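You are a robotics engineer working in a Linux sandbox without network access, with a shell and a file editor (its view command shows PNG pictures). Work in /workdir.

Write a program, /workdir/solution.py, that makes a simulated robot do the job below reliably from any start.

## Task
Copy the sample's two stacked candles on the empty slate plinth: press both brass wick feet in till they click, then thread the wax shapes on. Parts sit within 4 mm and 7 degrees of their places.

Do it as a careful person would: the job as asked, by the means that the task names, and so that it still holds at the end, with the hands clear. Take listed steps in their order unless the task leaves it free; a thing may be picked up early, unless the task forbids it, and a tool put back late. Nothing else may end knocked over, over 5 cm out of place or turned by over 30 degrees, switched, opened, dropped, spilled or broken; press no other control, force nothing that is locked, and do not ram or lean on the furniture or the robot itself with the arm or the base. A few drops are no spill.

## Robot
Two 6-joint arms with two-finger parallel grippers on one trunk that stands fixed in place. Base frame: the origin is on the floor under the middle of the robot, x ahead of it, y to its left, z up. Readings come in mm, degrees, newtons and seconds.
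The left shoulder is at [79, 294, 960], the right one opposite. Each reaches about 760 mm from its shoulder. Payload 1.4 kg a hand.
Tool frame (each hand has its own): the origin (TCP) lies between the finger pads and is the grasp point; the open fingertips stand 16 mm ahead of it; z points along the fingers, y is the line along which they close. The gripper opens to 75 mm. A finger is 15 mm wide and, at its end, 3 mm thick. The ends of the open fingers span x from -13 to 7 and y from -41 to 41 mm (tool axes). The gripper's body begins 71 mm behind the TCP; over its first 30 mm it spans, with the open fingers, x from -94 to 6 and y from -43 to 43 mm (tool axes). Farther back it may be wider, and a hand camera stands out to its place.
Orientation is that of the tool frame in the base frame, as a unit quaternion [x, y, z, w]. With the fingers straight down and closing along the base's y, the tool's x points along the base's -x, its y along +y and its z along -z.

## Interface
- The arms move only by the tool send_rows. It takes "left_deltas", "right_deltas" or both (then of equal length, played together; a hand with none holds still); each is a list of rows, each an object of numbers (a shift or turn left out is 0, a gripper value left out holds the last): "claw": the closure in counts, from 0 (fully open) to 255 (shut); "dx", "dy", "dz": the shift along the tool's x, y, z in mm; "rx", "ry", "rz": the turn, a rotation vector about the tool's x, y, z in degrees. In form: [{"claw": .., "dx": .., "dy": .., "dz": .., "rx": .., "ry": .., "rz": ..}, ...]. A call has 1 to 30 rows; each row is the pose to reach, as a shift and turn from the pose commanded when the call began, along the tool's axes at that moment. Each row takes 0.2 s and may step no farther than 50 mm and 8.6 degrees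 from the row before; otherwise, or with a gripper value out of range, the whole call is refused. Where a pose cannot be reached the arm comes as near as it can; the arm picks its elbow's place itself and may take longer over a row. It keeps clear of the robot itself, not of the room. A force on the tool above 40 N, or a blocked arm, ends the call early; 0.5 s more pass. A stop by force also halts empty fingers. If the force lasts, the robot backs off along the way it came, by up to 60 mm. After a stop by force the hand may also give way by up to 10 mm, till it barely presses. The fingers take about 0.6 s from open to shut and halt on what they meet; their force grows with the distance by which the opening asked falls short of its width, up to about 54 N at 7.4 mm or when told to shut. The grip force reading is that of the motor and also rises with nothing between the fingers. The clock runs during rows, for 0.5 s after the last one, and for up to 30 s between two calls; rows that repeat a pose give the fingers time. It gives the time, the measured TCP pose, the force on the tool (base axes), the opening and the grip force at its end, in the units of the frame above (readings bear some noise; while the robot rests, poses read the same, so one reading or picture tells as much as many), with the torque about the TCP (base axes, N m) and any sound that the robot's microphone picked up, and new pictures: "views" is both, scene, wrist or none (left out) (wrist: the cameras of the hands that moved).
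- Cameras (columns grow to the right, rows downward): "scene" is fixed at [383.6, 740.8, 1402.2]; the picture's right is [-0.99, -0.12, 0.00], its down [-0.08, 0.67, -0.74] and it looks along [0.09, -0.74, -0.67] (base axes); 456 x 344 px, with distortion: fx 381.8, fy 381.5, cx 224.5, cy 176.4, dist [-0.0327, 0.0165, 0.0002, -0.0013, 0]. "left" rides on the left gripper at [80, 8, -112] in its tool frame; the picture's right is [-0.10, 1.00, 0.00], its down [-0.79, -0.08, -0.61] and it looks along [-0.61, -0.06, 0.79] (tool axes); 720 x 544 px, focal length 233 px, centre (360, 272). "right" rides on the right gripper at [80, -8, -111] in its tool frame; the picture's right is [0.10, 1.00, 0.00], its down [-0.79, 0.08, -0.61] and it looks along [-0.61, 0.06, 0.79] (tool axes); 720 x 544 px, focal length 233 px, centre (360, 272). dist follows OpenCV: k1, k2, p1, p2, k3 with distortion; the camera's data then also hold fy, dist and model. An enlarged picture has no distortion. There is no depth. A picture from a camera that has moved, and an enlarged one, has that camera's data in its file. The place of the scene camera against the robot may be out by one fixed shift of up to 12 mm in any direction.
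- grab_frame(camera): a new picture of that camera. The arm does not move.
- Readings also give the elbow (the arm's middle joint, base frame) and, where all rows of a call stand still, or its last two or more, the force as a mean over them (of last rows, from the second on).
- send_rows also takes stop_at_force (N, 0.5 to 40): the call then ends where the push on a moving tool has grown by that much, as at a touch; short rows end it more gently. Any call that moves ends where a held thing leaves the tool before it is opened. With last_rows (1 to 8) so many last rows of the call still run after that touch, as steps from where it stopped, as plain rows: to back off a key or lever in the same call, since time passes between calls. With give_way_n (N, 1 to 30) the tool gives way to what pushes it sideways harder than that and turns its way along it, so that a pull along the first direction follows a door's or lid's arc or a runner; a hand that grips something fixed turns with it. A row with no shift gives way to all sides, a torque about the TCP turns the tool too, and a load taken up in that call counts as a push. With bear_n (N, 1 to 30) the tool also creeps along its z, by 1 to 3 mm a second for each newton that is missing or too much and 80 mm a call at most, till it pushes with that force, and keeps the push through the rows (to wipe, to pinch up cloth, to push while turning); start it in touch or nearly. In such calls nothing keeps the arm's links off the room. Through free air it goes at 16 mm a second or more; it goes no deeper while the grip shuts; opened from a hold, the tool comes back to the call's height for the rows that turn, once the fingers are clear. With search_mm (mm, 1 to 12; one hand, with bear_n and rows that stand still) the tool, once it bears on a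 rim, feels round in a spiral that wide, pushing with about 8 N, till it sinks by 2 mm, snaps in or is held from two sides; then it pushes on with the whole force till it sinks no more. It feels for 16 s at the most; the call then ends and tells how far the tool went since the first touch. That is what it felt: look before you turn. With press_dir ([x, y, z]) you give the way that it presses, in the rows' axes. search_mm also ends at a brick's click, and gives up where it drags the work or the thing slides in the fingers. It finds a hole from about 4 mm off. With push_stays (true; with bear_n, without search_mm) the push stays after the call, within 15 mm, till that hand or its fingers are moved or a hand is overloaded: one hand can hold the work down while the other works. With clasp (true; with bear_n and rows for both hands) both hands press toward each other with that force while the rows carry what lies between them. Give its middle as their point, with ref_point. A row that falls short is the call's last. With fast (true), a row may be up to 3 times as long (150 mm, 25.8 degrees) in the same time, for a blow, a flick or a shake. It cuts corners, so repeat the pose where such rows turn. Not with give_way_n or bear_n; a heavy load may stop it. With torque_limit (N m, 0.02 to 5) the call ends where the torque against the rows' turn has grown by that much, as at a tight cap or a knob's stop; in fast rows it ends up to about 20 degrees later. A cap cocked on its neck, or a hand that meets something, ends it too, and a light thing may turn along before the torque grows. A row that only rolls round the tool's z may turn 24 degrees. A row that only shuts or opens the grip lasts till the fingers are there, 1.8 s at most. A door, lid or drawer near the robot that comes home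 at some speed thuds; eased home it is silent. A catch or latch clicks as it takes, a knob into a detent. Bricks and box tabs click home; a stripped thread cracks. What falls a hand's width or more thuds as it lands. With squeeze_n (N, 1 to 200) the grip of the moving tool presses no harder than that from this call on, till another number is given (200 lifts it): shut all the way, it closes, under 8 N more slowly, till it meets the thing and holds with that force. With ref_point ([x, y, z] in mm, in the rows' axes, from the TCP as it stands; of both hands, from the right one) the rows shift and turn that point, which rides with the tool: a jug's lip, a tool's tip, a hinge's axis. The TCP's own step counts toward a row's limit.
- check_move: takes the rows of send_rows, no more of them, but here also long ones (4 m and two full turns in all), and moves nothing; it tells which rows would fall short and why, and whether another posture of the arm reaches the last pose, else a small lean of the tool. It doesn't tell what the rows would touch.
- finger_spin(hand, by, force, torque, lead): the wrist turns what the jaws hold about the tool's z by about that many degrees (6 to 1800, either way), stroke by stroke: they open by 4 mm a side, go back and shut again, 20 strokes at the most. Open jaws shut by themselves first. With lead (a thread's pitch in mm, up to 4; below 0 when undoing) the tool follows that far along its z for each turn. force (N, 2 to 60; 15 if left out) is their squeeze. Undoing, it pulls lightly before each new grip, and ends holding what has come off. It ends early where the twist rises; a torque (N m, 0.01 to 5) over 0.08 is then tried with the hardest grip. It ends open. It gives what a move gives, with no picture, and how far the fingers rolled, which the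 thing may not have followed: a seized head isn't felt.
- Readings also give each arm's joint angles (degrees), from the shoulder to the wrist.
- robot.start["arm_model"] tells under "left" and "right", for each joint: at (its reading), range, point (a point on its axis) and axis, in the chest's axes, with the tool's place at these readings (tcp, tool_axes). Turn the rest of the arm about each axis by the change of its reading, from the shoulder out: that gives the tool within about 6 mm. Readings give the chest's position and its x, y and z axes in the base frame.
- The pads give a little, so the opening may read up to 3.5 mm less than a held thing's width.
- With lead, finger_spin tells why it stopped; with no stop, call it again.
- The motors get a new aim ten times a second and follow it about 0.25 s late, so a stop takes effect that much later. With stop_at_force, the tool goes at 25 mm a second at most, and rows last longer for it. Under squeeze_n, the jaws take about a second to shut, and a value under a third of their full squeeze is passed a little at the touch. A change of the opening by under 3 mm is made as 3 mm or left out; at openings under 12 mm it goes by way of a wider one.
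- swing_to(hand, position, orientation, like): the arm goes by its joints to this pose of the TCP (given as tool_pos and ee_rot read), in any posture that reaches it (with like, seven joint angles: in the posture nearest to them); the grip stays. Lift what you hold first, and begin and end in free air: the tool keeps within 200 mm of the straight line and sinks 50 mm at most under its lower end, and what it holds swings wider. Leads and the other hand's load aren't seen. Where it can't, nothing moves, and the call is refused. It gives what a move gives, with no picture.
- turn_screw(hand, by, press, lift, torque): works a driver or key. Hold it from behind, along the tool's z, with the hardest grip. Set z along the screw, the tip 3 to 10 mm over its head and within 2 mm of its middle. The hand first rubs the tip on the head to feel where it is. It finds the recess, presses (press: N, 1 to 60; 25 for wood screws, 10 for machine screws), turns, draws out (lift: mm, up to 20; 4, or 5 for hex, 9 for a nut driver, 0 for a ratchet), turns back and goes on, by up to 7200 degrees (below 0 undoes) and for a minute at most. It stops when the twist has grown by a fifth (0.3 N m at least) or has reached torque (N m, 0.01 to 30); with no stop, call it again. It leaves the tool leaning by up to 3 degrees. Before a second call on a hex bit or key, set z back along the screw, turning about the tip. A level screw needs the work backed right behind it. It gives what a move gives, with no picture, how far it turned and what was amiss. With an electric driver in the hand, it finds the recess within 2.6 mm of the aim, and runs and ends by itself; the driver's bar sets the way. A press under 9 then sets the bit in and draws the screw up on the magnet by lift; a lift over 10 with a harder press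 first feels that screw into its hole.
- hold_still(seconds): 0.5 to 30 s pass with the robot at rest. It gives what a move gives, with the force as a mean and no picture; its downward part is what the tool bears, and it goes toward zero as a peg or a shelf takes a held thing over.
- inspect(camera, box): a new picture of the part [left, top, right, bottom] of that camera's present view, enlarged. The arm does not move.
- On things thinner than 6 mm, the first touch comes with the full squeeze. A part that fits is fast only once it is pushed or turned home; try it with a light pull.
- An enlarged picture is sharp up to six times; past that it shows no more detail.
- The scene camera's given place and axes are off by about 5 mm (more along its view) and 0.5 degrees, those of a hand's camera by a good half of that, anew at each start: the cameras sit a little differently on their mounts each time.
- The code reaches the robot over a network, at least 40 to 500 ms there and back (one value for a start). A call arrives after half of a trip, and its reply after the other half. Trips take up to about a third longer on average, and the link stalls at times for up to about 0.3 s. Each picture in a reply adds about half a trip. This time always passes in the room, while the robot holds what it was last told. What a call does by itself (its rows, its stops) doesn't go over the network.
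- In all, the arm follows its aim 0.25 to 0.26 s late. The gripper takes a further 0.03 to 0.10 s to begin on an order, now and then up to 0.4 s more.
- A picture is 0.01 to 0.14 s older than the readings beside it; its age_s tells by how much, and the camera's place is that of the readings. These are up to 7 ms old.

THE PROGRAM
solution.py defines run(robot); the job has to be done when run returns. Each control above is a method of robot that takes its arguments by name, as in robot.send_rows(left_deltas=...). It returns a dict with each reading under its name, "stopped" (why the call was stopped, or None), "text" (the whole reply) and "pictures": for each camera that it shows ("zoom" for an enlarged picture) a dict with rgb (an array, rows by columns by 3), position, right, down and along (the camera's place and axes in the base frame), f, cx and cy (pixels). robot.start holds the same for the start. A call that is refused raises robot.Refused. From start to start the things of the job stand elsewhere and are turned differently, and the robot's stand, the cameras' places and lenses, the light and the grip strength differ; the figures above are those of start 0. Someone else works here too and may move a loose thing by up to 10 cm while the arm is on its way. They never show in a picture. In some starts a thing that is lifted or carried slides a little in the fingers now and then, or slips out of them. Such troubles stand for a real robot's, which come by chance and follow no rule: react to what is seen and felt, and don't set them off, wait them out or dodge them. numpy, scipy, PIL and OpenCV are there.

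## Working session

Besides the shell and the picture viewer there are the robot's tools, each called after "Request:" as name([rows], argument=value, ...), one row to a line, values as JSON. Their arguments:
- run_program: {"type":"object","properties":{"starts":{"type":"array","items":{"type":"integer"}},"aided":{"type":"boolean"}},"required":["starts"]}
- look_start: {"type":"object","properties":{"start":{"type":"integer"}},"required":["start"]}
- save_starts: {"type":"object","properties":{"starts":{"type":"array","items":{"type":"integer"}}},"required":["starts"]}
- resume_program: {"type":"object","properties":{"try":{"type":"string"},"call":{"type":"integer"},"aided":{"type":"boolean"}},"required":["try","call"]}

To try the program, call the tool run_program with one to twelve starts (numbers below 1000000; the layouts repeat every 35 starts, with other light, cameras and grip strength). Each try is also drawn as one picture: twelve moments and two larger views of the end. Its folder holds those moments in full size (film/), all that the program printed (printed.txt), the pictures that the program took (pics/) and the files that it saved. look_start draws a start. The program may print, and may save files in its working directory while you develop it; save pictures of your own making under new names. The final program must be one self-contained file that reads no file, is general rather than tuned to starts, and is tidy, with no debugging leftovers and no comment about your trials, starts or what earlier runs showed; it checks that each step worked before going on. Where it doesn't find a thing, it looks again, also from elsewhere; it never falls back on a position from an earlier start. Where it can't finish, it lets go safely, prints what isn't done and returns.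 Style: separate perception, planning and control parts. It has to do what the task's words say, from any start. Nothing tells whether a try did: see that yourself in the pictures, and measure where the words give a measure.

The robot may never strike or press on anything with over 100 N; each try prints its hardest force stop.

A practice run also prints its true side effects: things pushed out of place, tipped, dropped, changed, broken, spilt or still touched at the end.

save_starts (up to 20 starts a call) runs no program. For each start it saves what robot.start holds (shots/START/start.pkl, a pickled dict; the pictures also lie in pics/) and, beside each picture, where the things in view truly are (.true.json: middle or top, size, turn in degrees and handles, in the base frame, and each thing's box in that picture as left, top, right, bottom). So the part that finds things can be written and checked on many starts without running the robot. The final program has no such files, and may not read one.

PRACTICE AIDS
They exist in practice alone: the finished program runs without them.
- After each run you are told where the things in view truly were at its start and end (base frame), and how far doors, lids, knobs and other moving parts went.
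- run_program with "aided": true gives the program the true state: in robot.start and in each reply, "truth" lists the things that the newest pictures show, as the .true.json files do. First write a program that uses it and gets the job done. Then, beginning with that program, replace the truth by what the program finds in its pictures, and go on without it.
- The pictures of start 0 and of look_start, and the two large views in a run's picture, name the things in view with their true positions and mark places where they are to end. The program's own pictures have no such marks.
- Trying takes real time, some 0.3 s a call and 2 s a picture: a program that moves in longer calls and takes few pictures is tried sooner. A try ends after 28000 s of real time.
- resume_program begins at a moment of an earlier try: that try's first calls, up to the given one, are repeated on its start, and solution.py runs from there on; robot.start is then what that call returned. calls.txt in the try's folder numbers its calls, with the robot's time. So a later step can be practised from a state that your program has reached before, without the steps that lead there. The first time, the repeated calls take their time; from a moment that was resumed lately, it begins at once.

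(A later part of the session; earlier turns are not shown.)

```bash
cd /workdir && cat src/d_filter.py src/e_scene.py
```

```text
# ======================================================================================
# Perception: the arms' errors and the places of things, estimated together
# ======================================================================================

# An arm's errors: joint zeros, joint sag per N m, its stand, its camera's mount, and a
# slack that changes from pose to pose. Each row gives the usual values, then their spread.
ZEROS, SAG, STAND, MOUNT, SLACK = (slice(i, i + 6) for i in range(0, 30, 6))
USUAL_ERRORS, ERROR_SPREAD = np.hstack([
    [(0, 0, 0, 0, 0, 0), (1, 1, 1, 2.5, 2.5, 3)],
    [(0, 0.04, 0.08, 0.2, 0.45, 0), (0.001, 0.04, 0.08, 0.15, 0.2, 0.001)],
    [(0, 0, 0, 0, 0, 0), (7, 7, 10, 0.5, 1, 0.001)],
    [(0, 0, 0, 0, 0, 0), (3, 3, 3, 0.3, 0.3, 0.3)],
    [(0, 0, 0, 0, 0, 0), (0.7, 0.7, 0.5, 0.08, 0.08, 0.08)],
])
SLACK_TRAVEL = 100.0  # the hand's travel over which its slack is forgotten
UNKNOWN_PLACE = (40, 40, 20)


@dataclass
class Shot:
    """A hand camera's picture with the readings that go with it."""

    side: str
    joints: np.ndarray
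    opening: float
    picture: dict


class Estimate:
    """A Kalman filter over each arm's errors and each thing's x, y and heading."""

    def __init__(self, mounts):
        self.mounts = mounts
        self.slots, self.mean, self.covariance = {}, np.zeros(0), np.zeros((0, 0))
        self.last_eye = {side: np.zeros(3) for side in mounts}
        for side in mounts:
            self.reset(side, USUAL_ERRORS, ERROR_SPREAD)

    def __getitem__(self, key):
        return self.mean[self.slots[key]]

    def reset(self, key, values, spread, part=slice(None)):
        """Replace all that is known of some values."""
        if key not in self.slots:
            self.slots[key] = len(self.mean) + np.arange(len(values))
            self.mean = np.pad(self.mean, (0, len(values)))
            self.covariance = np.pad(self.covariance, (0, len(values)))
        slots = self.slots[key][part]
        self.mean[slots] = values
        self.covariance[slots, :] = self.covariance[:, slots] = 0
        self.covariance[slots, slots] = np.square(spread)

    def loosen(self, key, spread):
        """Allow for a change of some values."""
        self.covariance[self.slots[key], self.slots[key]] += np.square(spread)

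    def place(self, thing, pose, spread=UNKNOWN_PLACE):
        heading = math.degrees(math.atan2(pose[Y, X], pose[X, X]))
        self.reset(thing, (*pose[:2, 3], heading), spread)
        thing.pose, thing.state = self.pose_of(thing), "standing"

    def reverse(self, thing):
        self.mean[self.slots[thing][2]] += 180
        thing.pose = self.pose_of(thing)

    def pose_of(self, thing):
        x, y, heading = self[thing]
        return shift(x, y, TABLE) @ turn(Z, heading)

    def tool_pose(self, side, joints, errors=None):
        """Where the TCP truly is when the joints read so."""
        errors = self[side] if errors is None else errors
        true_joints = joints + errors[ZEROS] + errors[SAG] * gravity_torques(joints)
        stand = nudged(SHOULDER[side], errors[STAND])
        return nudged(stand @ joint_frames(true_joints)[-1], errors[SLACK])

    def rough_joints_at(self, side, pose):
        stand = nudged(SHOULDER[side], self[side][STAND])
        return joints_for(invert(stand) @ pose) - self[side][ZEROS]

    def joints_at(self, side, pose):
        """What the joints read when the TCP truly is at a pose."""
        joints = self.rough_joints_at(side, nudged(pose, -self[side][SLACK]))
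        return joints - self[side][SAG] * gravity_torques(joints)

    def camera_pose(self, side, tool, errors=None):
        errors = self[side] if errors is None else errors
        return tool @ nudged(np.eye(4), errors[MOUNT]) @ self.mounts[side]

    def shot_pose(self, shot, errors=None):
        return self.camera_pose(shot.side, self.tool_pose(shot.side, shot.joints, errors), errors)

    def begin(self, shot):
        """Forget as much of the arm's slack as its travel since the last shot calls for."""
        eye = self.shot_pose(shot)[:3, 3]
        travel = norm(eye - self.last_eye[shot.side])
        self.last_eye[shot.side] = eye
        kept = math.exp(-math.sqrt((travel + 0.02) / SLACK_TRAVEL))
        slots = self.slots[shot.side][SLACK]
        self.mean[slots] *= kept
        self.covariance[slots, :] *= kept
        self.covariance[:, slots] *= kept
        self.covariance[slots, slots] += (1 - kept**2) * ERROR_SPREAD[SLACK]**2

    def update(self, shot, view, fits):
        """Take in the fitted outlines of one shot. A thing that does not agree has moved."""
        prior, suspects = self.mean, set(fits)
        while fits:
            information = np.linalg.inv(self.covariance)
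            self.mean = prior
            for _ in range(3):
                rows = self._linearise(shot, view, fits)
                jacobian, errors = (np.concatenate(part) for part in zip(*rows.values()))
                total = information + jacobian.T @ jacobian
                change = np.linalg.solve(
                    total, jacobian.T @ errors + information @ (prior - self.mean))
                self.mean = self.mean + change
            strain = {thing: self._strain(*rows[thing], change, information, prior, thing)
                      for thing in suspects}
            worst = max(strain, key=strain.get, default=None)
            if worst is None or strain[worst] < 40:
                self.covariance = np.linalg.inv(total)
                break
            suspects.remove(worst)
            self.loosen(worst, (5, 5, 3))
        view.pose = self.shot_pose(shot)

    def _strain(self, jacobian, errors, change, information, prior, thing):
        """How hard a thing's outline pulls against the rest, as a chi square."""
        slots = self.slots[thing]
        own = jacobian[:, slots]
        pull = own.T @ (errors - jacobian @ change)
        give = np.linalg.inv(own.T @ own + 0.01 * np.eye(3))
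        return pull @ (give + np.linalg.inv(information[np.ix_(slots, slots)])) @ pull

    def _linearise(self, shot, view, fits):
        """For each thing, the whitened Jacobian and errors of its edge points."""
        view.pose, arm_errors = self.shot_pose(shot), self[shot.side]
        camera_steps = np.array([step_between(view.pose, self.shot_pose(shot, arm_errors + e))
                                 for e in 0.01 * np.eye(len(arm_errors))]).T / 0.01
        rows = {}
        for thing, fit in fits.items():
            pose = self.pose_of(thing)
            points = apply(pose, fit.points)
            slopes, scale = view.slopes(points, fit.normals), view.scale(pose[:3, 3])
            jacobian = np.zeros((len(points), len(self.mean)))
            by_camera = -np.hstack([slopes, np.radians(np.cross(points - view.eye, slopes))])
            jacobian[:, self.slots[shot.side]] = by_camera @ camera_steps
            jacobian[:, self.slots[thing][:2]] = slopes[:, :2]
            if thing.shape is None:
                spin = np.radians(np.cross(points - pose[:3, 3], slopes)[:, Z])
                jacobian[:, self.slots[thing][2]] = spin
            errors = ((fit.pixels - view.project(points)) * fit.normals).sum(axis=1)
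            # Light and blur bias a whole outline alike: by a shift, a swell and a stretch.
            u, v = fit.normals.T
            bias = np.c_[u, v, 1.5 * np.ones_like(u), u * u - v * v, 2 * u * v]
            bias *= 0.15 + 0.1 * scale
            root = np.linalg.cholesky(0.4**2 * np.eye(len(points)) + bias @ bias.T)
            rows[thing] = [solve_triangular(root, part, lower=True) for part in (jacobian, errors)]
        return rows


# ======================================================================================
# Perception: the scene
# ======================================================================================

CELL = 5.0
GRID = np.stack(np.meshgrid(np.arange(170, 1000, CELL), np.arange(-750, 750, CELL), [TABLE],
                            indexing="ij"), axis=-1)[:, :, 0]
ON_TABLE = np.array([8, 8, 1.0, 0.3, 0.3, 0])  # how a standing part may differ from a guess
PLINTH_ON_TABLE = np.array([8, 8, 1.5, 0.4, 0.4, 4])
SEATED = np.array([2, 2, 1.5, 1.5, 1.5, 0])
ANY_WAY_UP = np.array([15, 15, 15, 6, 6, 6])
IN_HAND = np.array([3, 0.7, 3, 2, 8, 2])
CERTAIN = 1.5  # votes for the side that a name plate is on
FARTHEST_MOVE = 110.0  # of a thing that someone else shifts
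UNCALIBRATED = np.array([30, 30, 30, 4, 4, 0])
PLAIN_COLOURS = ("teal", "green", "pink", "purple", "blue", "orange")


def outline_of(thing):
    return silhouette(thing.cloud, 56 if thing.shape else 140)


def look_alikes(colour):
    """The shapes that come in a colour, or in one that is hard to tell from it."""
    if colour in ("yellow", "brass"):
        return [DISC, FOOT]
    return [shape for other, shape in WAX_SHAPES if other == colour]


def recognise(view, colour, spot, covered, spread):
    """The shape that stands at a patch of colour and its fit, or None twice."""
    fits = [(fit_outline(view, silhouette(shape.cloud, 56), shift(*spot[:2], TABLE), spread,
                         colour, covered, search=8), shape) for shape in look_alikes(colour)]
    if not all(fit for fit, _ in fits):
        return None, None
    (best, shape), *rivals = sorted(fits, key=lambda pair: pair[0].scatter)
    sure = (best.seen > 0.7 and best.support > 0.72
            and all(best.scatter < 0.75 * rival.scatter for rival, _ in rivals)
            and colour_share(view, apply(best.pose, shape.cloud), colour, covered) > 0.4)
    return (shape, best) if sure else (None, None)


def fit_any_way_up(view, part, spot):
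    """The best fit of a part that may have fallen over, with its middle in line with a spot."""
    outline, pixel = outline_of(part), view.project(spot)

    def ranked(guesses, search):
        fits = (fit_outline(view, outline, guess, ANY_WAY_UP, part.colour, search=search)
                for guess in guesses)
        return sorted(filter(None, fits), key=lambda fit: (
            fit.scatter / view.scale(spot) - 0.1 * axis_evidence(view, part, fit.pose)))

    guesses = []
    for tilt in range(0, 91 if part.shape.reversible else 181, 15):
        count = max(round(24 * math.sin(math.radians(tilt))), 1)
        height = apply(resting(part, tilt), part.cloud)[:, Z].mean()
        place = view.on_level(pixel, TABLE + 5 + height)
        if place is not None:
            guesses += [shift(*place - UP * height) @ turn(Z, 360 * i / count) @ resting(part, tilt)
                        for i in range(count)]
    return next(iter(ranked([fit.pose for fit in ranked(guesses, 10)[:12]], 4)), None)


def slid_grips(part, grip):
    """The grips that may come of a grip as the part slides down through the fingers."""
    farthest = max(part.height + 12 - grip[Z, 3], 1)
    return [shift(z=slide) @ grip for slide in np.arange(0, farthest, 9)]


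def stands_free(view, shape, pose):
    """Whether bare wood shows nearly all round a part."""
    middle = shape.cloud.mean(axis=0)
    halo, _ = silhouette(middle + 1.45 * (shape.cloud - middle), 40)(view, pose)
    return view.coloured("wood", view.project(apply(pose, halo))).mean() > 0.85


def find_plinths(view, covered):
    """Fits of the plinths that show outside the covered pixels."""
    foot, top = (view.project(GRID + UP * height) for height in (2, PLINTH_SIZE[Z]))
    known = view.shows(foot, covered) & view.shows(top, covered) & (view.depth(GRID) > 30)
    slate = view.coloured("slate", foot) & view.coloured("slate", top)
    wood = view.coloured("wood", foot) | view.coloured("wood", top)
    evidence = (slate.astype(np.float32) - wood) * known
    cells = lattice(range(-26, 27), range(-26, 27), (0,)).reshape(53, 53, 3) * CELL
    headings, scores = range(0, 180, 4), []
    for heading in headings:
        beyond = (abs(apply(turn(Z, -heading), cells)) - PLINTH_SIZE / 2)[..., :2].max(axis=2)
        inner, rim = beyond < 0, (beyond > 2) & (beyond < 16)
        scores.append(cv2.filter2D(evidence, -1, inner / inner.sum() - rim / rim.sum()))
    scores = np.array(scores)
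    while scores.max() > 0.9:
        index, *cell = np.unravel_index(scores.argmax(), scores.shape)
        guess = shift(*GRID[tuple(cell)]) @ turn(Z, headings[index])
        scores[:, norm(GRID - guess[:3, 3]) < 100] = 0
        fit = fit_outline(view, silhouette(PLINTH_CLOUD, 140), guess, PLINTH_ON_TABLE,
                          "slate", covered, search=8)
        if fit and fit.seen > 0.55 and fit.support > 0.6:
            yield fit


def bears_candles(view, pose):
    """Whether wax shows over a plinth's sockets; None if they are out of sight."""
    pixels = view.project(apply(pose, lattice(SOCKETS, (-12, 0, 12), (22, 26, 30))))
    if not view.shows(pixels).all():
        return None
    bare = view.coloured("slate", pixels).mean()
    return None if 0.2 < bare < 0.7 else bare <= 0.2


def plate_evidence(view, pose, covered):
    """Above zero if a plinth's name plate is on its -y side, below if on the other."""
    facing = np.sign(apply(invert(pose), view.eye)[Y])
    side, heights = (facing * PLINTH_SIZE[Y] / 2,), (7, 10, 13)
    middle = view.project(apply(pose, lattice(range(-30, 31, 5), side, heights)))
    ends = view.project(apply(pose, lattice((-70, -55, 55, 70), side, heights)))
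    clear = view.shows(np.vstack([middle, ends]), covered).mean() > 0.9
    outside = abs(apply(invert(pose), view.eye)[Y]) - PLINTH_SIZE[Y] / 2
    width = 12 * view.scale(pose[:3, 3]) * outside / norm(view.eye - pose[:3, 3])
    if not clear or width < 3 or view.coloured("slate", ends).mean() < 0.7:
        return 0.0
    return facing * np.clip(4 * (view.coloured("slate", middle).mean() - 0.6), -1, 1)


def candle_scorer(view, foot):
    """A function that tells how many mm of a candle show the colours of a stack of parts."""
    toward = (view.eye - foot) * (1, 1, 0)
    distance, eye_height = norm(toward), view.eye[Z] - foot[Z]
    heights = np.arange(-40, 180)
    strip = np.linspace(-6, 6, 5)[:, None] * np.cross(UP, unit(toward))
    pixels = view.project(foot + heights[:, None, None] * UP + strip)
    sums = {colour: np.cumsum(view.coloured(IN_ANY_LIGHT.get(colour, colour), pixels).mean(axis=1))
            for colour, _ in WAX_SHAPES}

    def on_axis(shape, base, side):
        """The heights on the candle's axis that line up with a profile's near or far side."""
        return [eye_height + (base + z - eye_height) * distance / (distance + side * radius)
                for radius, z in shape.profile]

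    @cache
    def score(stack):
        bases = np.cumsum([0] + [part.shape.height for part in stack])
        borders = [min(on_axis(part.shape, base, -1)) for part, base in zip(stack, bases)]
        borders += [max(on_axis(part.shape, bases[-2], 1)) for part in stack[-1:]]
        return sum(np.ptp(np.interp(borders[i:i + 2], heights, sums[part.colour]))
                   for i, part in enumerate(stack))

    return score


def read_candles(view, pose, parts):
    """The stacks of parts that best explain the sample's colours, and the share they explain."""
    scorers = [candle_scorer(view, apply(pose, (x, 0, SOCKET_FLOOR + FOOT.height)))
               for x in SOCKETS]

    def matched(stacks):
        return sum(score(stack) for score, stack in zip(scorers, stacks))

    def length(stack):
        return sum(part.shape.height for part in stack)

    beam = [((), ())]
    for _ in parts:
        grown = {stacks for first, second in beam for part in set(parts) - {*first, *second}
                 for stacks in ((first + (part,), second), (first, second + (part,)))
                 if max(map(length, stacks)) <= WICK_HEIGHT - FOOT.height}
        beam = sorted(grown, key=lambda stacks: length(sum(stacks, ())) - matched(stacks))[:300]
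    return (beam[0], matched(beam[0]) / length(parts)) if beam else (None, 0.0)


class Scene:
    """What stands where, kept up to date from the hand cameras' shots."""

    def __init__(self, mounts):
        self.estimate = Estimate(mounts)
        self.wax = [Thing(f"{colour} {shape.name}", colour, shape) for colour, shape in WAX_SHAPES]
        self.wicks = [Thing("footed wick", "brass", FOOT) for _ in SOCKETS]
        self.plinth, self.sample = Thing("empty plinth", "slate"), Thing("sample", "slate")
        self.things = [self.sample, self.plinth, *self.wax, *self.wicks]
        self.wood = {side: 230 * WOOD for side in mounts}
        self.plate_votes = {self.plinth: 0.0, self.sample: 0.0}
        self.seen = np.zeros(GRID.shape[:2], bool)
        self.explained = np.zeros(GRID.shape[:2], bool)  # as bare table or a known thing

    def known(self, *states):
        return [t for t in self.things if t.pose is not None and t.state in states]

    def seat_of(self, part):
        return apply(self.plinth.pose, part.seat)

    def below(self, part):
        """The parts that belong under a part."""
        return [other for other in self.wicks + self.wax if other.seat is not None
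                and other.seat[X] == part.seat[X] and other.seat[Z] < part.seat[Z]]

    def clutter(self):
        """The cells of the table on which something unknown stands."""
        unknown = (self.seen & ~self.explained).astype(np.uint8)
        return cv2.morphologyEx(unknown, cv2.MORPH_OPEN, np.ones((5, 5)))

    def view(self, shot):
        """The shot as a view from where its camera is thought to be."""
        wood = wood_colour(shot.picture["rgb"]) if shot.picture["f"] < 400 else None
        if wood is not None:
            self.wood[shot.side] = wood
        view = View(shot.picture, self.wood[shot.side], self.estimate.shot_pose(shot))
        paint_hand(view, self.estimate.tool_pose(shot.side, shot.joints), shot.opening)
        return view

    def cover(self, view, thing=None, plinths=True):
        """The pixels in which something may hide a thing, or that anything known fills."""
        clouds = [apply(other.pose, other.cloud) for other in self.things
                  if other.state != "missing" and other is not thing and (plinths or other.shape)]
        if self.sample.pose is not None:
            column = DISC.cloud[::4] * (1.03, 1.03, WICK_HEIGHT / DISC.height)
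            clouds += [apply(self.sample.pose @ shift(x, 0, SOCKET_FLOOR), column) for x in SOCKETS]
        far = norm((apply(thing.pose, thing.cloud) - view.eye)[:, :2]).max() if thing else np.inf
        mask = view.hand.copy()
        if view.eye[X] < SHELF[:, X].max():
            for y in range(-450, 450, 100):
                view.paint(mask, np.clip(SHELF, (100, y, 0), (np.inf, y + 100, np.inf)))
        for cloud in clouds:
            if norm((cloud - view.eye)[:, :2]).min() < far:
                view.paint(mask, cloud)
        return mask

    def calibrate_mount(self, shot):
        """Find where the camera sits on its hand from a shot of the fingertips."""
        tool = self.estimate.tool_pose(shot.side, shot.joints)
        view = self.view(shot)
        view.hand = view.blank()
        fit = fit_fingertips(view, tool, shot.opening)
        if not fit or fit.support < 0.85:
            return False
        offset = self.estimate[shot.side][MOUNT][:3] - (invert(tool) @ fit.pose)[:3, 3]
        self.estimate.reset(shot.side, offset, 0.05, slice(MOUNT.start, MOUNT.start + 3))
        return True

    def calibrate_arms(self, shots):
        """Get a first estimate of the arms' errors from parts that colour alone tells apart."""
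        for shot in shots:
            self.estimate.begin(shot)
            view, fits = self.view(shot), {}
            for part in (part for part in self.wax if part.colour in PLAIN_COLOURS):
                for spot in colour_spots(view, part.colour, view.hand):
                    shape, fit = recognise(view, part.colour, spot, view.hand, UNCALIBRATED)
                    if shape and stands_free(view, shape, fit.pose):
                        fits[part] = fit
                        if part.pose is None or norm(spot - part.position) > 100:
                            self.estimate.place(part, fit.pose)
            self._update(shot, view, fits)

    def observe(self, shot):
        """Bring the scene up to date with a shot. Gives the standing things seen in it."""
        self.estimate.begin(shot)
        view, fits = self.view(shot), {}
        for thing in self.known("standing"):
            self._track(view, thing, fits)
        self._find_plinths(view, fits)
        self._find_parts(view, fits)
        self._update(shot, view, fits)
        self._find_seated(view)
        self._find_plates(view, fits)
        self._map_table(view, fits)
        return set(fits)

    def leads(self, shot, part):
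        """The likeliest places in a shot at which a missing part may lie."""
        view = self.view(shot)
        last = view.eye if part.pose is None else part.position
        spots = colour_spots(view, part.colour, self.cover(view, plinths=False))
        return sorted(spots, key=lambda spot: norm(spot - last))[:3]

    def examine(self, shot, part, spot):
        """Find out from a close shot whether a part lies at a spot, and which way up."""
        view = self.view(shot)
        fit = fit_any_way_up(view, part, spot)
        if not fit or min(fit.seen, fit.support) < 0.75:
            return False
        rise = footing(part.cloud, fit.pose)[Z] - TABLE
        share = colour_share(view, apply(fit.pose, part.cloud), part.colour, view.hand)
        if rise < -7 or share < 0.3:
            return False
        axis = part.pose[:3, Z] if part.state == "fallen" else UP
        part.pose, part.state = turned_to_hole(view, part.shape, fit.pose), "fallen"
        if part.shape.reversible and part.pose[:3, Z] @ (axis + UP) < 0:
            part.pose = part.pose @ shift(z=part.shape.height) @ turn(X, 180)
        if rise < 7 and lean_of(part.pose) < (20 if part.shape is BALL else 8):
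            self.estimate.place(part, shift(*part.position))
        return True

    def measure_grip(self, shot, part, grip):
        """The TCP's pose in the frame of the part that it holds, or None if that does not show."""
        view, outline = self.view(shot), silhouette(part.cloud, 90)
        view.pose, view.hand = self.estimate.camera_pose(shot.side, np.eye(4)), view.blank()
        for grips, tilts, search in (([grip], (0,), 2.5),
                                     (slid_grips(part, grip), (-24, -12, 0, 12, 24), 8)):
            guesses = [shift(*GRIP_POINT) @ turn(Y, tilt) @ shift(*-GRIP_POINT) @ invert(slid)
                       for slid, tilt in product(grips, tilts)]
            fit = best_fit(fit_outline(view, outline, guess, IN_HAND, part.colour, search=search)
                           for guess in guesses)
            if fit and fit.support > 0.72:
                return invert(turned_to_hole(view, part.shape, fit.pose))
        return None

    def sample_axes(self):
        """Points along the wicks of the sample."""
        return apply(self.sample.pose, lattice(SOCKETS, (0,), range(20, 150, 10)))

    def read_sample(self, shot):
        """Give each part its seat, if the shot shows the sample's candles side by side."""
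        view = self.view(shot)
        along, across, up = abs(apply(invert(self.sample.pose), view.eye))
        if across < 0.8 * max(along, up) or not view.shows(view.project(self.sample_axes())).all():
            return False
        stacks, share = read_candles(view, self.sample.pose, self.wax)
        if share < 0.75:
            return False
        for x, stack in zip(SOCKETS, stacks):
            height = SOCKET_FLOOR + FOOT.height
            for part in stack:
                part.seat = np.array([x, 0, height])
                height += part.shape.height
        return True

    def _update(self, shot, view, fits):
        self.estimate.update(shot, view, fits)
        for thing in self.known("standing"):
            thing.pose = self.estimate.pose_of(thing)
        for part in self.known("mounted"):
            part.pose = shift(*self.seat_of(part))

    def _track(self, view, thing, fits):
        """Look for a thing where it was; it is missing if that place shows well without it."""
        placed = apply(thing.pose, thing.cloud)
        if not view.shows(view.project(placed)).any() or not view.overlooks(thing.position, 3.5):
            return
        covered = self.cover(view, thing)
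        spread = ON_TABLE if thing.shape else PLINTH_ON_TABLE
        fit = best_fit(fit_outline(view, outline_of(thing), thing.pose, spread, thing.colour,
                                   covered, search) for search in (1.5, 4))
        if not fit:
            return
        share = colour_share(view, apply(fit.pose, thing.cloud), thing.colour, covered)
        if fit.support > 0.68 and share > 0.15 and fit.seen > (0.5 if thing.shape else 0.25):
            fits[thing] = fit
        elif fit.seen > 0.6 and fit.support < (0.7 if share < 0.05 else 0.45):
            thing.state = "missing"

    def _find_plinths(self, view, fits):
        """Look for missing plinths; where they were tells them apart, or else what they bear."""
        wanted = {self.plinth, self.sample} - set(self.known("standing"))
        for fit in find_plinths(view, self.cover(view)) if wanted else ():
            moves = {thing: norm((fit.pose - thing.pose)[:3, 3])
                     for thing in (self.plinth, self.sample) if thing.pose is not None}
            thing = min(moves, key=moves.get, default=None)
            if thing is None or moves[thing] > FARTHEST_MOVE:
                candles = bears_candles(view, fit.pose) if fit.seen > 0.75 else None
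                thing = {True: self.sample, False: self.plinth}.get(candles)
            if thing in wanted:
                if thing.pose is not None and thing.pose[:3, X] @ fit.pose[:3, X] < 0:
                    fit.pose, fit.points = fit.pose @ turn(Z, 180), fit.points * (-1, -1, 1)
                self.estimate.place(thing, fit.pose)
                fits[thing] = fit

    def _find_parts(self, view, fits):
        """Look for parts not yet seen in the patches of colour that nothing known accounts for."""
        covered = self.cover(view)
        for part in (part for part in self.wax + self.wicks if part.pose is None):
            for spot in colour_spots(view, part.colour, covered):
                shape, fit = recognise(view, part.colour, spot, covered, ON_TABLE)
                if shape is part.shape:
                    self.estimate.place(part, fit.pose)
                    view.paint(covered, apply(part.pose, part.cloud))
                    fits[part] = fit
                    break

    def _find_seated(self, view):
        """Look for missing parts on top of the candles."""
        for part in self.known("missing"):
            if part.seat is None or any(other.state != "mounted" for other in self.below(part)):
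                continue
            pose = shift(*self.seat_of(part))
            cloud = FOOT_TOP if part.shape is FOOT else part.cloud
            fit = fit_outline(view, silhouette(cloud, 56), pose, SEATED, part.colour, search=2)
            if (fit and fit.seen > 0.5 and fit.support > 0.6
                    and norm((fit.pose - pose)[:3, 3]) < 4 and lean_of(fit.pose) < 7
                    and colour_share(view, apply(pose, cloud), part.colour, view.hand) > 0.3):
                part.pose, part.state = pose, "mounted"

    def _find_plates(self, view, fits):
        """Turn each plinth's frame so that its name plate faces -y, until that is certain."""
        for plinth in self.plate_votes.keys() & fits.keys():
            if self.plate_votes[plinth] < CERTAIN:
                votes = self.plate_votes[plinth] + plate_evidence(
                    view, plinth.pose, self.cover(view, plinth))
                if votes < 0:
                    self.estimate.reverse(plinth)
                self.plate_votes[plinth] = abs(votes)

    def _map_table(self, view, fits):
        pixels = view.project(GRID)
        seen = view.overlooks(GRID, 2.5) & view.shows(pixels, self.cover(view))
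        self.seen |= seen
        self.explained |= seen & view.coloured("wood", pixels)
        for thing in fits:
            local = abs(apply(invert(thing.pose), GRID))
            self.explained |= (local < thing.cloud.max(axis=0) + 12).all(axis=2)
```

```bash
cd /workdir && cat src/g_plan.py src/h_control.py
```

```text
# ======================================================================================
# Planning
# ======================================================================================

CRUISE = TABLE + SOCKET_FLOOR + WICK_HEIGHT + 25  # above everything on the table
HOVER = 45.0
WAX_LEANS, WICK_LEANS = (-26, -16, -8, 0, 15, 30, 45, 50, 54), (-28, 12, 30, 45, 52, 60, 68)
STEEPEST_PRESS = 52  # the greatest lean at which the wrist presses well
GENTLE_DROP = 22.0  # how far a shape may slide down its wick
GAPS, GAP_EASE = (1, 6, 24), (-2, 0, 1)  # how easy a stance is with so much room round the hand
RIGHTING_LEANS = range(-36, 55, 9)
PRESS_FORCES = (20, 26, 32)
HEADINGS = tuple(turn(Z, heading) for heading in range(0, 360, 10))

# Joint angles of the left arm; the right arm mirrors them.
PARKED = (70, 0, 92, 75, 0, 0)
SURVEY = ((20, 5, 92, 78, 0, 20), (-35, 3, 95, 78, 0, -35), (-30, 25, 66, 76, -12, 70),
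          (-30, 30, 55, 76, 0, -25), (-25, 25, 66, 78, 12, -100), (8, 32, 52, 76, 0, -10),
          (15, 25, 66, 78, -12, 95))


def open_width(part):
    if part.shape is FOOT:
        return 26.0 if part.state == "fallen" else 50.0
    return min(2 * part.shape.radius + 18, FULL_OPENING)


@cache
def hand_spheres(opening):
    """Rows of x, y, z and radius that cover the gripper, the wrist and the camera."""
    finger = []
    for z in np.linspace(14, PALM, 9):
        thickness = np.interp(-z, (-14, 13, 56), (3, 7, 34))
        finger += [(x, y, z) for x in np.linspace(6, z - 21, round((45 - z) / 12))
                   for y in (0, thickness)]
    half = max(55, opening / 2 + 35)
    body = lattice(np.linspace(6, -94, 8), np.linspace(-half, half, 10), (PALM, -95))
    points = np.vstack([*both_fingers(np.array(finger), opening), body])
    return np.vstack([
        np.pad(points, ((0, 0), (0, 1))),
        lattice((-44,), (0,), (-115, -140, -165), (36,)),
        lattice((-83,), (-20, 0, 20), (-114,), (15,)),
        lattice((5, 25, 45, 65), (0,), (-127,), (14,)),
        lattice((84,), (-10, 10), (-123,), (15,)),
    ])


def placed_spheres(pose, spheres):
    return np.c_[apply(pose, spheres[:, :3]), spheres[:, 3]]


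def underside(pose, opening=FULL_OPENING):
    """The height of the hand's lowest point."""
    spheres = placed_spheres(pose, hand_spheres(opening))
    return (spheres[:, Z] - spheres[:, 3]).min()


def forearm_spheres(side, pose):
    """Rows of x, y, z and radius that cover the forearm and the motor in front of the wrist."""
    frames = SHOULDER[side] @ joint_frames(joints_for(invert(SHOULDER[side]) @ pose))
    elbow, wrist, hand = frames[2:5, :3, 3]
    centres = np.vstack([np.linspace(elbow, wrist, 9), np.linspace(wrist, hand, 3)])
    motor = lattice((-50, -74, -98), (-24, 0, 24), WRIST_LINK + np.arange(-48, 25, 24), (16,))
    return np.vstack([np.c_[centres, [35] * 9 + [45] * 3], placed_spheres(frames[3], motor)])


def headroom(grip):
    """How far up a held part's axis a wick may reach before it nears the gripper's body."""
    origin, axis = invert(grip)[:3, 3], grip[Z, :3]
    length = (PALM - origin[Z]) / min(axis[Z], -0.1)
    return np.inf if origin[X] + length * axis[X] > PALM_EDGE + 5 else length - 6


def grip_for(part, lean):
    """The TCP's pose in a part's frame: as low as the table and the wick let the hand come."""
    grip = hand_pose((0, 0, 0), 0, lean) @ shift(*-GRIP_POINT)
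    if part.shape is FOOT:
        height = min(max(WICK_HEIGHT - headroom(grip), 40 - underside(grip)), 85)
    else:
        height = max(3 - apply(grip, FINGERTIP_CORNERS)[:, Z].min(), 9)
    return shift(z=height) @ grip


def levelled(grip):
    """A grip with level jaws that close on the part's axis, as a pinch leaves it."""
    x, _, z = invert(grip)[:3, 3]
    lean = math.degrees(math.atan2(-grip[Z, X], -grip[Z, Z]))
    return hand_pose((0, 0, 0), 0, lean) @ shift(-x, 0, -z)


def reconciled(expected, seen):
    """The grip as seen; a small change in the distance, which shows poorly, counts by half."""
    change = step_between(expected, seen)
    return shift(x=-change[X] / 2) @ seen if max(abs(change[[X, 3 + Y]])) < 3 else seen


def free_wick(part):
    """How far the wick stands up from a part's seat."""
    return SOCKET_FLOOR + WICK_HEIGHT - part.seat[Z]


def block(pose, length, width, top, radius=0.0):
    """An upright obstacle, as a function that gives the distances of points from it."""
    inverse = invert(pose)

    def distances(points):
        beyond = np.maximum(abs(apply(inverse, points)[:, :2]) - (length / 2, width / 2), 0)
        return norm(np.maximum(np.c_[norm(beyond) - radius, points[:, Z] - top], 0))

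    return distances


def post(position, radius, height):
    return block(shift(*position), 0, 0, position[Z] + height, radius)


def heap(cells, top):
    """The obstacle that stands on some cells of the table's grid."""
    aside = CELL * np.minimum(cv2.distanceTransform(1 - cells, cv2.DIST_L2, 3), 1000)

    def distances(points):
        index = np.round((points - GRID[0, 0])[:, :2] / CELL).astype(int)
        row, column = np.clip(index, 0, np.array(cells.shape) - 1).T
        return np.hypot(aside[row, column], np.maximum(points[:, Z] - top, 0))

    return distances


def clearance(spheres, obstacles):
    return min((distances(spheres[:, :3]) - spheres[:, 3]).min() for distances in obstacles)


OWN_BODY = [block(shift(*SHELF.mean(axis=0)), *np.ptp(SHELF, axis=0)[:2], SHELF.max()),
            *(post(shoulder[:3, 3], 75, 300) for shoulder in SHOULDER.values()),
            post(TRUNK, 90, 600)]


def off_body(pose):
    """How far an open hand at a pose is from the robot's own body."""
    return clearance(placed_spheres(pose, hand_spheres(FULL_OPENING)), OWN_BODY)


def past_shelf(eye, point):
    """How far in front of the robot's shelf the line of sight down to a point passes."""
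    return np.interp(SHELF.max(), (point[Z], eye[Z]), (point[X], eye[X])) - SHELF[:, X].max()


def joint_leeway(joints):
    return np.minimum(joints - JOINT_RANGE[:, 0], JOINT_RANGE[:, 1] - joints).min()


@dataclass
class Site:
    """A place at which a part is taken up or put down."""

    position: np.ndarray
    wick: float  # how far a wick stands up from there
    obstacles: list
    attitudes: tuple = HEADINGS  # the ways in which the part's frame may lie there
    force: float = 0.0  # how hard the part has to be pressed down there


@dataclass
class Stance:
    """How a hand holds a part at a site."""

    side: str
    grip: np.ndarray  # the TCP's pose in the part's frame
    attitude: np.ndarray
    low: float  # how far above the site the part is when the hand can go no lower
    high: float  # the same, when the hand is clear of the site
    ease: float = 0.0  # up to 1, with room to spare in the joints and round the hand

    def at(self, position, rise=0.0):
        return shift(*(position + UP * rise)) @ self.attitude @ self.grip


class Planner:
    """Chooses arms, grips, viewpoints and routes."""

    def __init__(self, scene):
        self.scene, self.estimate = scene, scene.estimate
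        self.tried = []  # the parts and the stances chosen for them so far

    def obstacles(self, ignoring):
        scene, found = self.scene, []
        for thing in {scene.sample, *scene.known("standing", "fallen", "mounted")} - set(ignoring):
            points = apply(thing.pose, thing.cloud) - thing.position
            if thing.shape:
                found.append(post(thing.position, norm(points[:, :2]).max(), points[:, Z].max()))
            else:
                found.append(block(thing.pose, *PLINTH_SIZE[:2], TABLE + PLINTH_SIZE[Z]))
            if thing.shape is FOOT:
                found.append(post(apply(thing.pose, UP * WICK_HEIGHT), 10, 5))
        found += [post(apply(scene.sample.pose, (x, 0, SOCKET_FLOOR)), DISC.radius + 4, WICK_HEIGHT)
                  for x in SOCKETS]
        return found + OWN_BODY + [heap(scene.clutter(), TABLE + 55)]

    def table_site(self, part, position):
        return Site(position, WICK_HEIGHT if part.shape is FOOT else 0.0, self.obstacles([part]))

    def seat_site(self, part):
        obstacles = self.obstacles([part, self.scene.plinth, *self.scene.below(part)])
        return Site(self.scene.seat_of(part), free_wick(part), obstacles,
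                    force=PRESS_FORCES[1] * (part.shape is FOOT))

    def leeway(self, side, pose):
        """How far the joints are from their limits at a pose."""
        return joint_leeway(self.estimate.rough_joints_at(side, pose))

    def can_press(self, side, pose, force):
        """Whether the robot takes the command under which it presses down at a pose."""
        joints = self.estimate.rough_joints_at(side, pose)
        joints += JOINT_GIVE * joint_torques(joints, -force * UP)
        return joint_leeway(joints) > -3 and off_body(SHOULDER[side] @ joint_frames(joints)[-1]) > 3

    def stance(self, side, grip, opening, site):
        """The easiest stance with a given grip at a site, or None."""
        low = max(site.wick - headroom(grip), 0.0)
        high = max(site.wick + 10 - apply(grip, FINGERTIP_CORNERS)[:, Z].min(), HOVER)
        best = None
        for attitude in site.attitudes:
            stance = Stance(side, grip, attitude, low, high)
            pose = stance.at(site.position, low)
            leeway = self.leeway(side, stance.at(site.position, high))
            if leeway < 1:
                continue
            spheres = np.vstack([placed_spheres(pose, hand_spheres(opening)),
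                                 forearm_spheres(side, pose)])
            gap, leeway = clearance(spheres, site.obstacles), min(leeway, self.leeway(side, pose))
            twist = abs(self.estimate.rough_joints_at(side, pose)[4:]).sum()
            stance.ease = min(leeway / 10, np.interp(gap, GAPS, GAP_EASE)) * (1 - twist / 1000)
            if (gap > GAPS[0] and leeway > 0 and (not best or stance.ease > best.ease)
                    and self.can_press(side, pose, site.force)):
                best = stance
        return best

    def staleness(self, part, stance):
        """What speaks against a stance because one like it was chosen for a part before."""
        return 0.15 * sum(other is part and earlier.side == stance.side
                          and np.allclose(earlier.grip, stance.grip)
                          for other, earlier in self.tried)

    def carry(self, part, source, target, leans):
        """The merit of the best way to carry a part between two sites, and its first stance."""
        best = (-np.inf, None)
        for side, lean in product(SIDES, leans):
            grip = grip_for(part, lean)
            put = self.stance(side, grip, open_width(part), target)
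            take = put and self.stance(side, grip, open_width(part), source)
            if take:
                merit = (min(take.ease, put.ease) - put.low / 50 - (put.low > GENTLE_DROP)
                         - abs(lean - 15) / 300 - max(lean - 45, 0) / 18)
                best = max(best, (merit - self.staleness(part, take), take), key=itemgetter(0))
        return best

    def free_spots(self, part):
        """Places in the middle of the table with room for a part, the nearest first."""
        cells = GRID[::8, ::8][(self.scene.seen & self.scene.explained)[::8, ::8]]
        cells = cells[(abs(cells[:, :2] - (420, 0)) < (160, 420)).all(axis=1)]
        gaps = np.min([distances(cells) for distances in self.obstacles([part])], axis=0)
        return sorted(cells[gaps > part.shape.radius + 28], key=lambda cell: norm(
            cell - part.position) + norm(cell - self.scene.plinth.position))

    def resting_place(self, side, part, grip):
        """A free spot for a held part and the stance there, as nearly upright as can be."""
        site, spots = self.table_site(part, None), self.free_spots(part)
        for tilt in sorted(range(-150, 151, 6), key=abs):
            pose = resting(part, tilt) @ grip
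            if underside(pose) > min(apply(pose, FINGERTIP_CORNERS)[:, Z].min() - 2, 4):
                site.attitudes = [heading @ resting(part, tilt) for heading in HEADINGS]
                for site.position in spots[:40]:
                    stance = self.stance(side, grip, open_width(part), site)
                    if stance and stance.ease > 0.3:
                        return site.position, stance
        raise Unfinished(f"there is no room to put the {part.name} down")

    def next_move(self, part):
        """The stance to take a part up in, and the spot at which it has to change hands, if any."""
        stance, stop = (self.righting(part), None) if part.state == "fallen" else self.relay(part)
        if stance is None:
            raise Unfinished(f"no hand can bring the {part.name} to its place")
        self.tried.append((part, stance))
        return stance, stop

    def righting(self, part):
        """The stance in which to take a fallen part so that it can be turned upright.

        Where there is no room for that, a wax shape is just moved as it lies.
        """
        beneath = [thing for thing in self.scene.known("standing", "mounted")
                   if thing.position[Z] + thing.height < part.position[Z] + 8]
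        site, opening = Site(part.position, 0.0, self.obstacles([part, *beneath])), open_width(part)
        ways = [(shift(*-part.position) @ part.pose @ spin, 0.0) for spin in HEADINGS]
        ways += [(heading, 2.0) for heading in HEADINGS[::2] if part.shape is not FOOT]
        best = (-np.inf, None)
        for (attitude, cost), lean in product(ways, RIGHTING_LEANS):
            site.attitudes = [attitude]
            upright = lean + math.degrees(math.atan2(-attitude[Z, X], attitude[Z, Z]))
            cost += max(abs(upright - 10) - 35, 0) / 80 + abs(lean - 10) / 200 + attitude[Z, Y]**2
            for side, grip in product(SIDES, slid_grips(part, grip_for(part, upright))[:4:3]):
                if underside(attitude @ grip, opening) > 2:
                    if stance := self.stance(side, grip, opening, site):
                        merit = min(stance.ease, 0.6) - cost - self.staleness(part, stance)
                        best = max(best, (merit, stance), key=itemgetter(0))
        return best[1]

    def relay(self, part):
        """The stance to take a standing part up in, and the spot for changing hands, if any."""
        source, seat = self.table_site(part, part.position), self.seat_site(part)
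        leans = last_leans = WAX_LEANS
        if part.shape is FOOT:
            leans, last_leans = WICK_LEANS, [lean for lean in WICK_LEANS if lean <= STEEPEST_PRESS]
        merit, take = self.carry(part, source, seat, last_leans)
        move = take, None
        for tried, spot in enumerate(self.free_spots(part)):
            if merit > -0.5 - tried / 20:
                break
            stop = replace(source, position=spot)
            first, take = self.carry(part, source, stop, leans)
            second = self.carry(part, stop, seat, last_leans)[0] if take else first
            if min(first, second) - 0.8 > merit:
                merit, move = min(first, second) - 0.8, (take, spot)
        return move

    def pinch(self, wick):
        """The stance in which to pinch a mounted wick above its shapes."""
        stack = [part for part in self.scene.known("mounted") if part.seat[X] == wick.seat[X]]
        height = max(sum(part.shape.height for part in stack) + 13, 105)
        site = replace(self.seat_site(wick), obstacles=self.obstacles(stack))
        grips = [hand_pose(UP * height, 0, lean) @ shift(*-GRIP_POINT) for lean in (12, 30, 45)]
        stances = [self.stance(side, grip, open_width(wick), site)
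                   for grip, side in product(grips, SIDES)]
        if not any(stances):
            raise Unfinished("no hand can reach a wick whose foot has come out")
        return max(filter(None, stances), key=lambda stance: min(stance.ease, 0.6))

    def assign_sockets(self):
        """Give each wick the socket on its own side."""
        sockets = sorted(SOCKETS, key=lambda x: x * self.scene.plinth.pose[Y, X])
        for wick, x in zip(sorted(self.scene.wicks, key=lambda wick: wick.position[Y]), sockets):
            wick.seat = np.array([x, 0, SOCKET_FLOOR])

    def posed(self, side, joints):
        sign = SIDES[side]
        return self.estimate.tool_pose(side, np.multiply(joints, (sign, 1, 1, 1, sign, sign)))

    def lookout(self, stance, position):
        """A pose above a stance, drawn back so far that the camera sees its site."""
        above = stance.at(position, CRUISE - position[Z])
        lean = math.degrees(math.asin(-above[Z, X]))
        for back in np.linspace(3 * max(lean - 20, 0), 0, 4):
            pose = shift(*back * unit(above[:2, X])) @ above
            if self.leeway(stance.side, pose) > 0 and off_body(pose) > 20:
                break
        return pose

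    def viewpoints(self, point, wishes):
        """Arms and poses that show a point, each from another place, near some wished-for ones."""
        found = []
        for side, lean, heading, aside in product(SIDES, (5, 20, 35, 50), range(0, 360, 30),
                                                  (0, -150, 150)):
            pose = hand_pose(point, heading, lean) @ shift(-30, aside)
            pose = pose @ shift(z=(underside(pose) - CRUISE) / math.cos(math.radians(lean)))
            leeway, eye = self.leeway(side, pose), self.estimate.camera_pose(side, pose)[:3, 3]
            hidden = max(50 - past_shelf(eye, point), 0)
            if leeway > 3 and off_body(pose) > 30:
                cost = norm(wishes - eye).min() - 3 * min(leeway, 20) + 6 * hidden
                found.append((cost, eye, side, pose))
        while found:
            _, eye, side, pose = min(found, key=itemgetter(0))
            found = [option for option in found if norm(option[1] - eye) > 80]
            yield side, pose

    def broadsides(self, plinth):
        """Arms and poses that show the long sides of a plinth."""
        wishes = apply(plinth.pose, lattice((0,), (-280, 280), (220,)))
        return islice(self.viewpoints(plinth.position, wishes), 8)

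    def tour(self, side, thing):
        """Arms and poses from which to look for a thing: where it was, and then all over."""
        if thing.pose is not None:
            yield from islice(self.viewpoints(thing.position, thing.position + 280 * UP), 3)
        for side in sorted(SIDES, key=lambda other: other != side):
            yield from ((side, self.posed(side, joints)) for joints in SURVEY)
        for point in lattice(range(-450, 451, 180), (330, 500, 670), (TABLE,))[:, [Y, X, Z]]:
            yield from islice(self.viewpoints(point, point + 280 * UP), 1)

    def aloft(self, side, pose, hang=0.0):
        """The reachable pose nearest to one raised until what hangs from it clears everything."""
        for _ in range(3):
            rise = max(CRUISE - min(underside(pose), pose[Z, 3] - hang), 0)
            joints = self.estimate.joints_at(side, shift(z=rise) @ pose)
            within = np.clip(joints, *JOINT_RANGE.T)
            if np.array_equal(joints, within):
                return shift(z=rise) @ pose
            joints[[1, 3]] -= (within[2] - joints[2]) / 2  # keeps the aim as the elbow bends
            pose = self.estimate.tool_pose(side, np.clip(joints, *JOINT_RANGE.T))
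        return pose

    def route(self, side, start, goal, hang=0.0):
        """Poses that lead up from start and over everything to the place above goal."""
        first, last = (self.estimate.joints_at(side, self.aloft(side, pose, hang))
                       for pose in (start, goal))
        count = 2 + math.ceil((abs(last - first) / (2.5, 2.5, 3, 4, 4, 4.5)).max())
        shares = (1 - np.cos(np.linspace(0, math.pi, count))) / 2
        poses = [self.estimate.tool_pose(side, first + (last - first) * share) for share in shares]
        return [self.aloft(side, pose, hang) for pose in poses]


# ======================================================================================
# Control
# ======================================================================================

ROW_SHIFT, ROW_TURN, MOST_ROWS = 45.0, 8.0, 30
HEADING_PLAY = 0.11  # backlash of the first joint, to either side
WIDE_BOX, FULL_BOX = [90, 0, 630, 408], [0, 0, 720, 544]
WAX_SQUEEZE, FULL_SQUEEZE = 10, 200


def pose_from(position, axes):
    pose = shift(*position)
    pose[:3, :3] = Rotation.from_matrix(np.transpose(axes)).as_matrix()
    return pose


def camera_reading(picture):
    return pose_from(picture["position"], [picture[axis] for axis in ("right", "down", "along")])


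def camera_mount(start, side):
    """The pose of a hand's camera in its tool frame, as the robot gives it."""
    model = start["arm_model"][side]
    tool = pose_from(np.add(model["tcp"], start["chest position"]), model["tool_axes"])
    return invert(tool) @ camera_reading(start["pictures"][side])


def subdivide(start, poses, pace):
    """Poses filled in so that no step is longer than pace or turns more than a row may."""
    path = []
    for before, pose in zip([start, *poses], poses):
        step = step_between(before, pose)
        count = max(math.ceil(max(norm(step[:3]) / pace, norm(step[3:]) / ROW_TURN)), 1)
        path += [nudged(before, step * (i + 1) / count) for i in range(count)]
    return path


class Ear:
    """Keeps count of the wick feet that are heard to click in and to pop out."""

    def __init__(self):
        self.latched = 0

    def listen(self, reply):
        sounds = reply.get("heard") or ""
        self.latched = max(self.latched + sounds.count("snap") - sounds.count("pop"), 0)


class Arm:
    """One arm with its gripper and camera, moved in true poses."""

    def __init__(self, robot, side, estimate, ear):
        self.robot, self.side, self.estimate, self.ear = robot, side, estimate, ear
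        self.focal = robot.start["pictures"][side]["f"]
        self.joints = None
        self._note(robot.start)
        self.aim = self.reading  # the pose last commanded, as the robot reads poses
        self.trim = np.zeros(6)  # what the joints' aims need on top, against friction and load

    @property
    def pose(self):
        return self.estimate.tool_pose(self.side, self.joints)

    @property
    def camera(self):
        return self.estimate.camera_pose(self.side, self.pose)

    def follow(self, poses, pace=ROW_SHIFT, opening=None, force=0.0):
        """Go through poses, by at most pace mm a row, and come to rest at the last."""
        aims = [self._aim_for(pose, -force * UP) for pose in (*poses, poses[-1])]
        self._send(aims, pace, opening)

    def settle(self, goal, pace=15, tolerance=1.0):
        """Go to a pose, and correct until the TCP lies within tolerance of it."""

        def miss():
            return norm((goal - self.pose)[:3, 3] * (1, 1, 0.6))

        self.follow([goal], pace)
        allowance = 18  # to correct more would be to press on something
        for _ in range(6):
            if tolerance < miss() < allowance:
                allowance -= miss()
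                self.trim += 0.45 * (self.estimate.joints_at(self.side, goal) - self.joints)
                self._send([self._aim_for(goal)])
        if miss() > tolerance + 2.7:
            self.trim[:] = 0
            self.follow([self.pose])
            raise Blocked("something holds the hand back")

    def push(self, pose, forces):
        """Press down at a pose with one force after another."""
        self._send([self._aim_for(pose, -force * UP) for force in forces])

    def stir(self, pose, radius, force):
        """Rub once round a pose while pressing down."""
        angles = radius + np.linspace(0, math.tau, 13)
        ways = [*np.c_[np.cos(angles), np.sin(angles), 0 * angles], np.zeros(3), np.zeros(3)]
        self._send([self._aim_for(shift(*radius * way) @ pose, force * (0.4 * way - UP))
                    for way in ways], pace=6)

    def close(self, part):
        squeeze = FULL_SQUEEZE if part.shape is FOOT else WAX_SQUEEZE
        for _ in range(3):
            before = self.opening
            self._send([self.aim], opening=0, squeeze_n=squeeze)
            if before - self.opening < 1:
                break

    def open(self, opening):
        self._send([self.aim] * 3, opening=opening)

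    def shot(self, box=WIDE_BOX):
        reply = self.robot.inspect(camera=self.side, box=box)
        picture = reply["pictures"]["zoom"]
        self.ear.listen(reply)
        self._note_reading(camera_reading(picture) @ invert(self.estimate.mounts[self.side]))
        return Shot(self.side, self.joints, self.opening, picture)

    def box_round(self, points, margin):
        """The part of the camera's view that shows some points with margin mm round them."""
        local = apply(invert(self.camera), points)
        size, scales = np.array(FULL_BOX[2:]), self.focal / np.maximum(local[:, 2:], 10)
        low = np.clip(((local[:, :2] - margin) * scales).min(axis=0) + size / 2, 0, size)
        high = np.clip(((local[:, :2] + margin) * scales).max(axis=0) + size / 2, 0, size)
        half = size / 2 * np.clip(((high - low) / size).max(), 1 / 6, 1)
        middle = np.clip((low + high) / 2, half, size - half)
        return [round(edge) for edge in (*(middle - half), *(middle + half))]

    def _aim_for(self, pose, force=(0, 0, 0)):
        """The command under which the soft joints bring the TCP to a pose and exert a force."""
        joints = self.estimate.joints_at(self.side, pose)
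        give = JOINT_GIVE + self.estimate[self.side][SAG]
        joints += self.trim + give * joint_torques(joints, force)
        return SHOULDER[self.side] @ joint_frames(joints)[-1]

    def _send(self, aims, pace=ROW_SHIFT, opening=None, **options):
        aims = subdivide(self.aim, aims, pace)
        for first in range(0, len(aims), MOST_ROWS):
            rows = []
            for aim in aims[first:first + MOST_ROWS]:
                step = step_between(np.eye(4), invert(self.aim) @ aim)
                rows.append(dict(zip(("dx", "dy", "dz", "rx", "ry", "rz"), step.tolist())))
            if opening is not None:
                rows[0]["claw"] = round(255 * (1 - opening / FULL_OPENING))
            try:
                reply = self.robot.send_rows(**{f"{self.side}_deltas": rows}, **options)
            except self.robot.Refused as refusal:
                raise Setback(f"a move was refused: {refusal}") from refusal
            self._note(reply)
            self.aim = aim
            if reply["stopped"]:
                self.aim = self.reading
                raise Setback(reply["stopped"])
            if "out of reach" in reply["text"]:
                self._stay(reply)
                raise Setback("a pose was out of reach")

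    def _stay(self, reply):
        """Command the pose that the arm has got to."""
        self.aim = self.reading
        with suppress(self.robot.Refused):
            self._note(self.robot.swing_to(
                hand=self.side, position=reply[f"{self.side}_tool_pos"],
                orientation=reply[f"{self.side}_ee_rot"], like=reply[f"{self.side}_joint angles"]))

    def _note(self, reply):
        axes = Rotation.from_quat(reply[f"{self.side}_ee_rot"]).as_matrix().T
        self._note_reading(pose_from(reply[f"{self.side}_tool_pos"], axes))
        self.opening = reply[f"{self.side}_gripper_width"]
        self.ear.listen(reply)

    def _note_reading(self, reading):
        joints = joints_for(invert(SHOULDER[self.side]) @ reading)
        if self.joints is not None:
            joints[0] += np.clip(self.joints[0] - joints[0], -HEADING_PLAY, HEADING_PLAY)
        self.reading, self.joints = reading, joints
```

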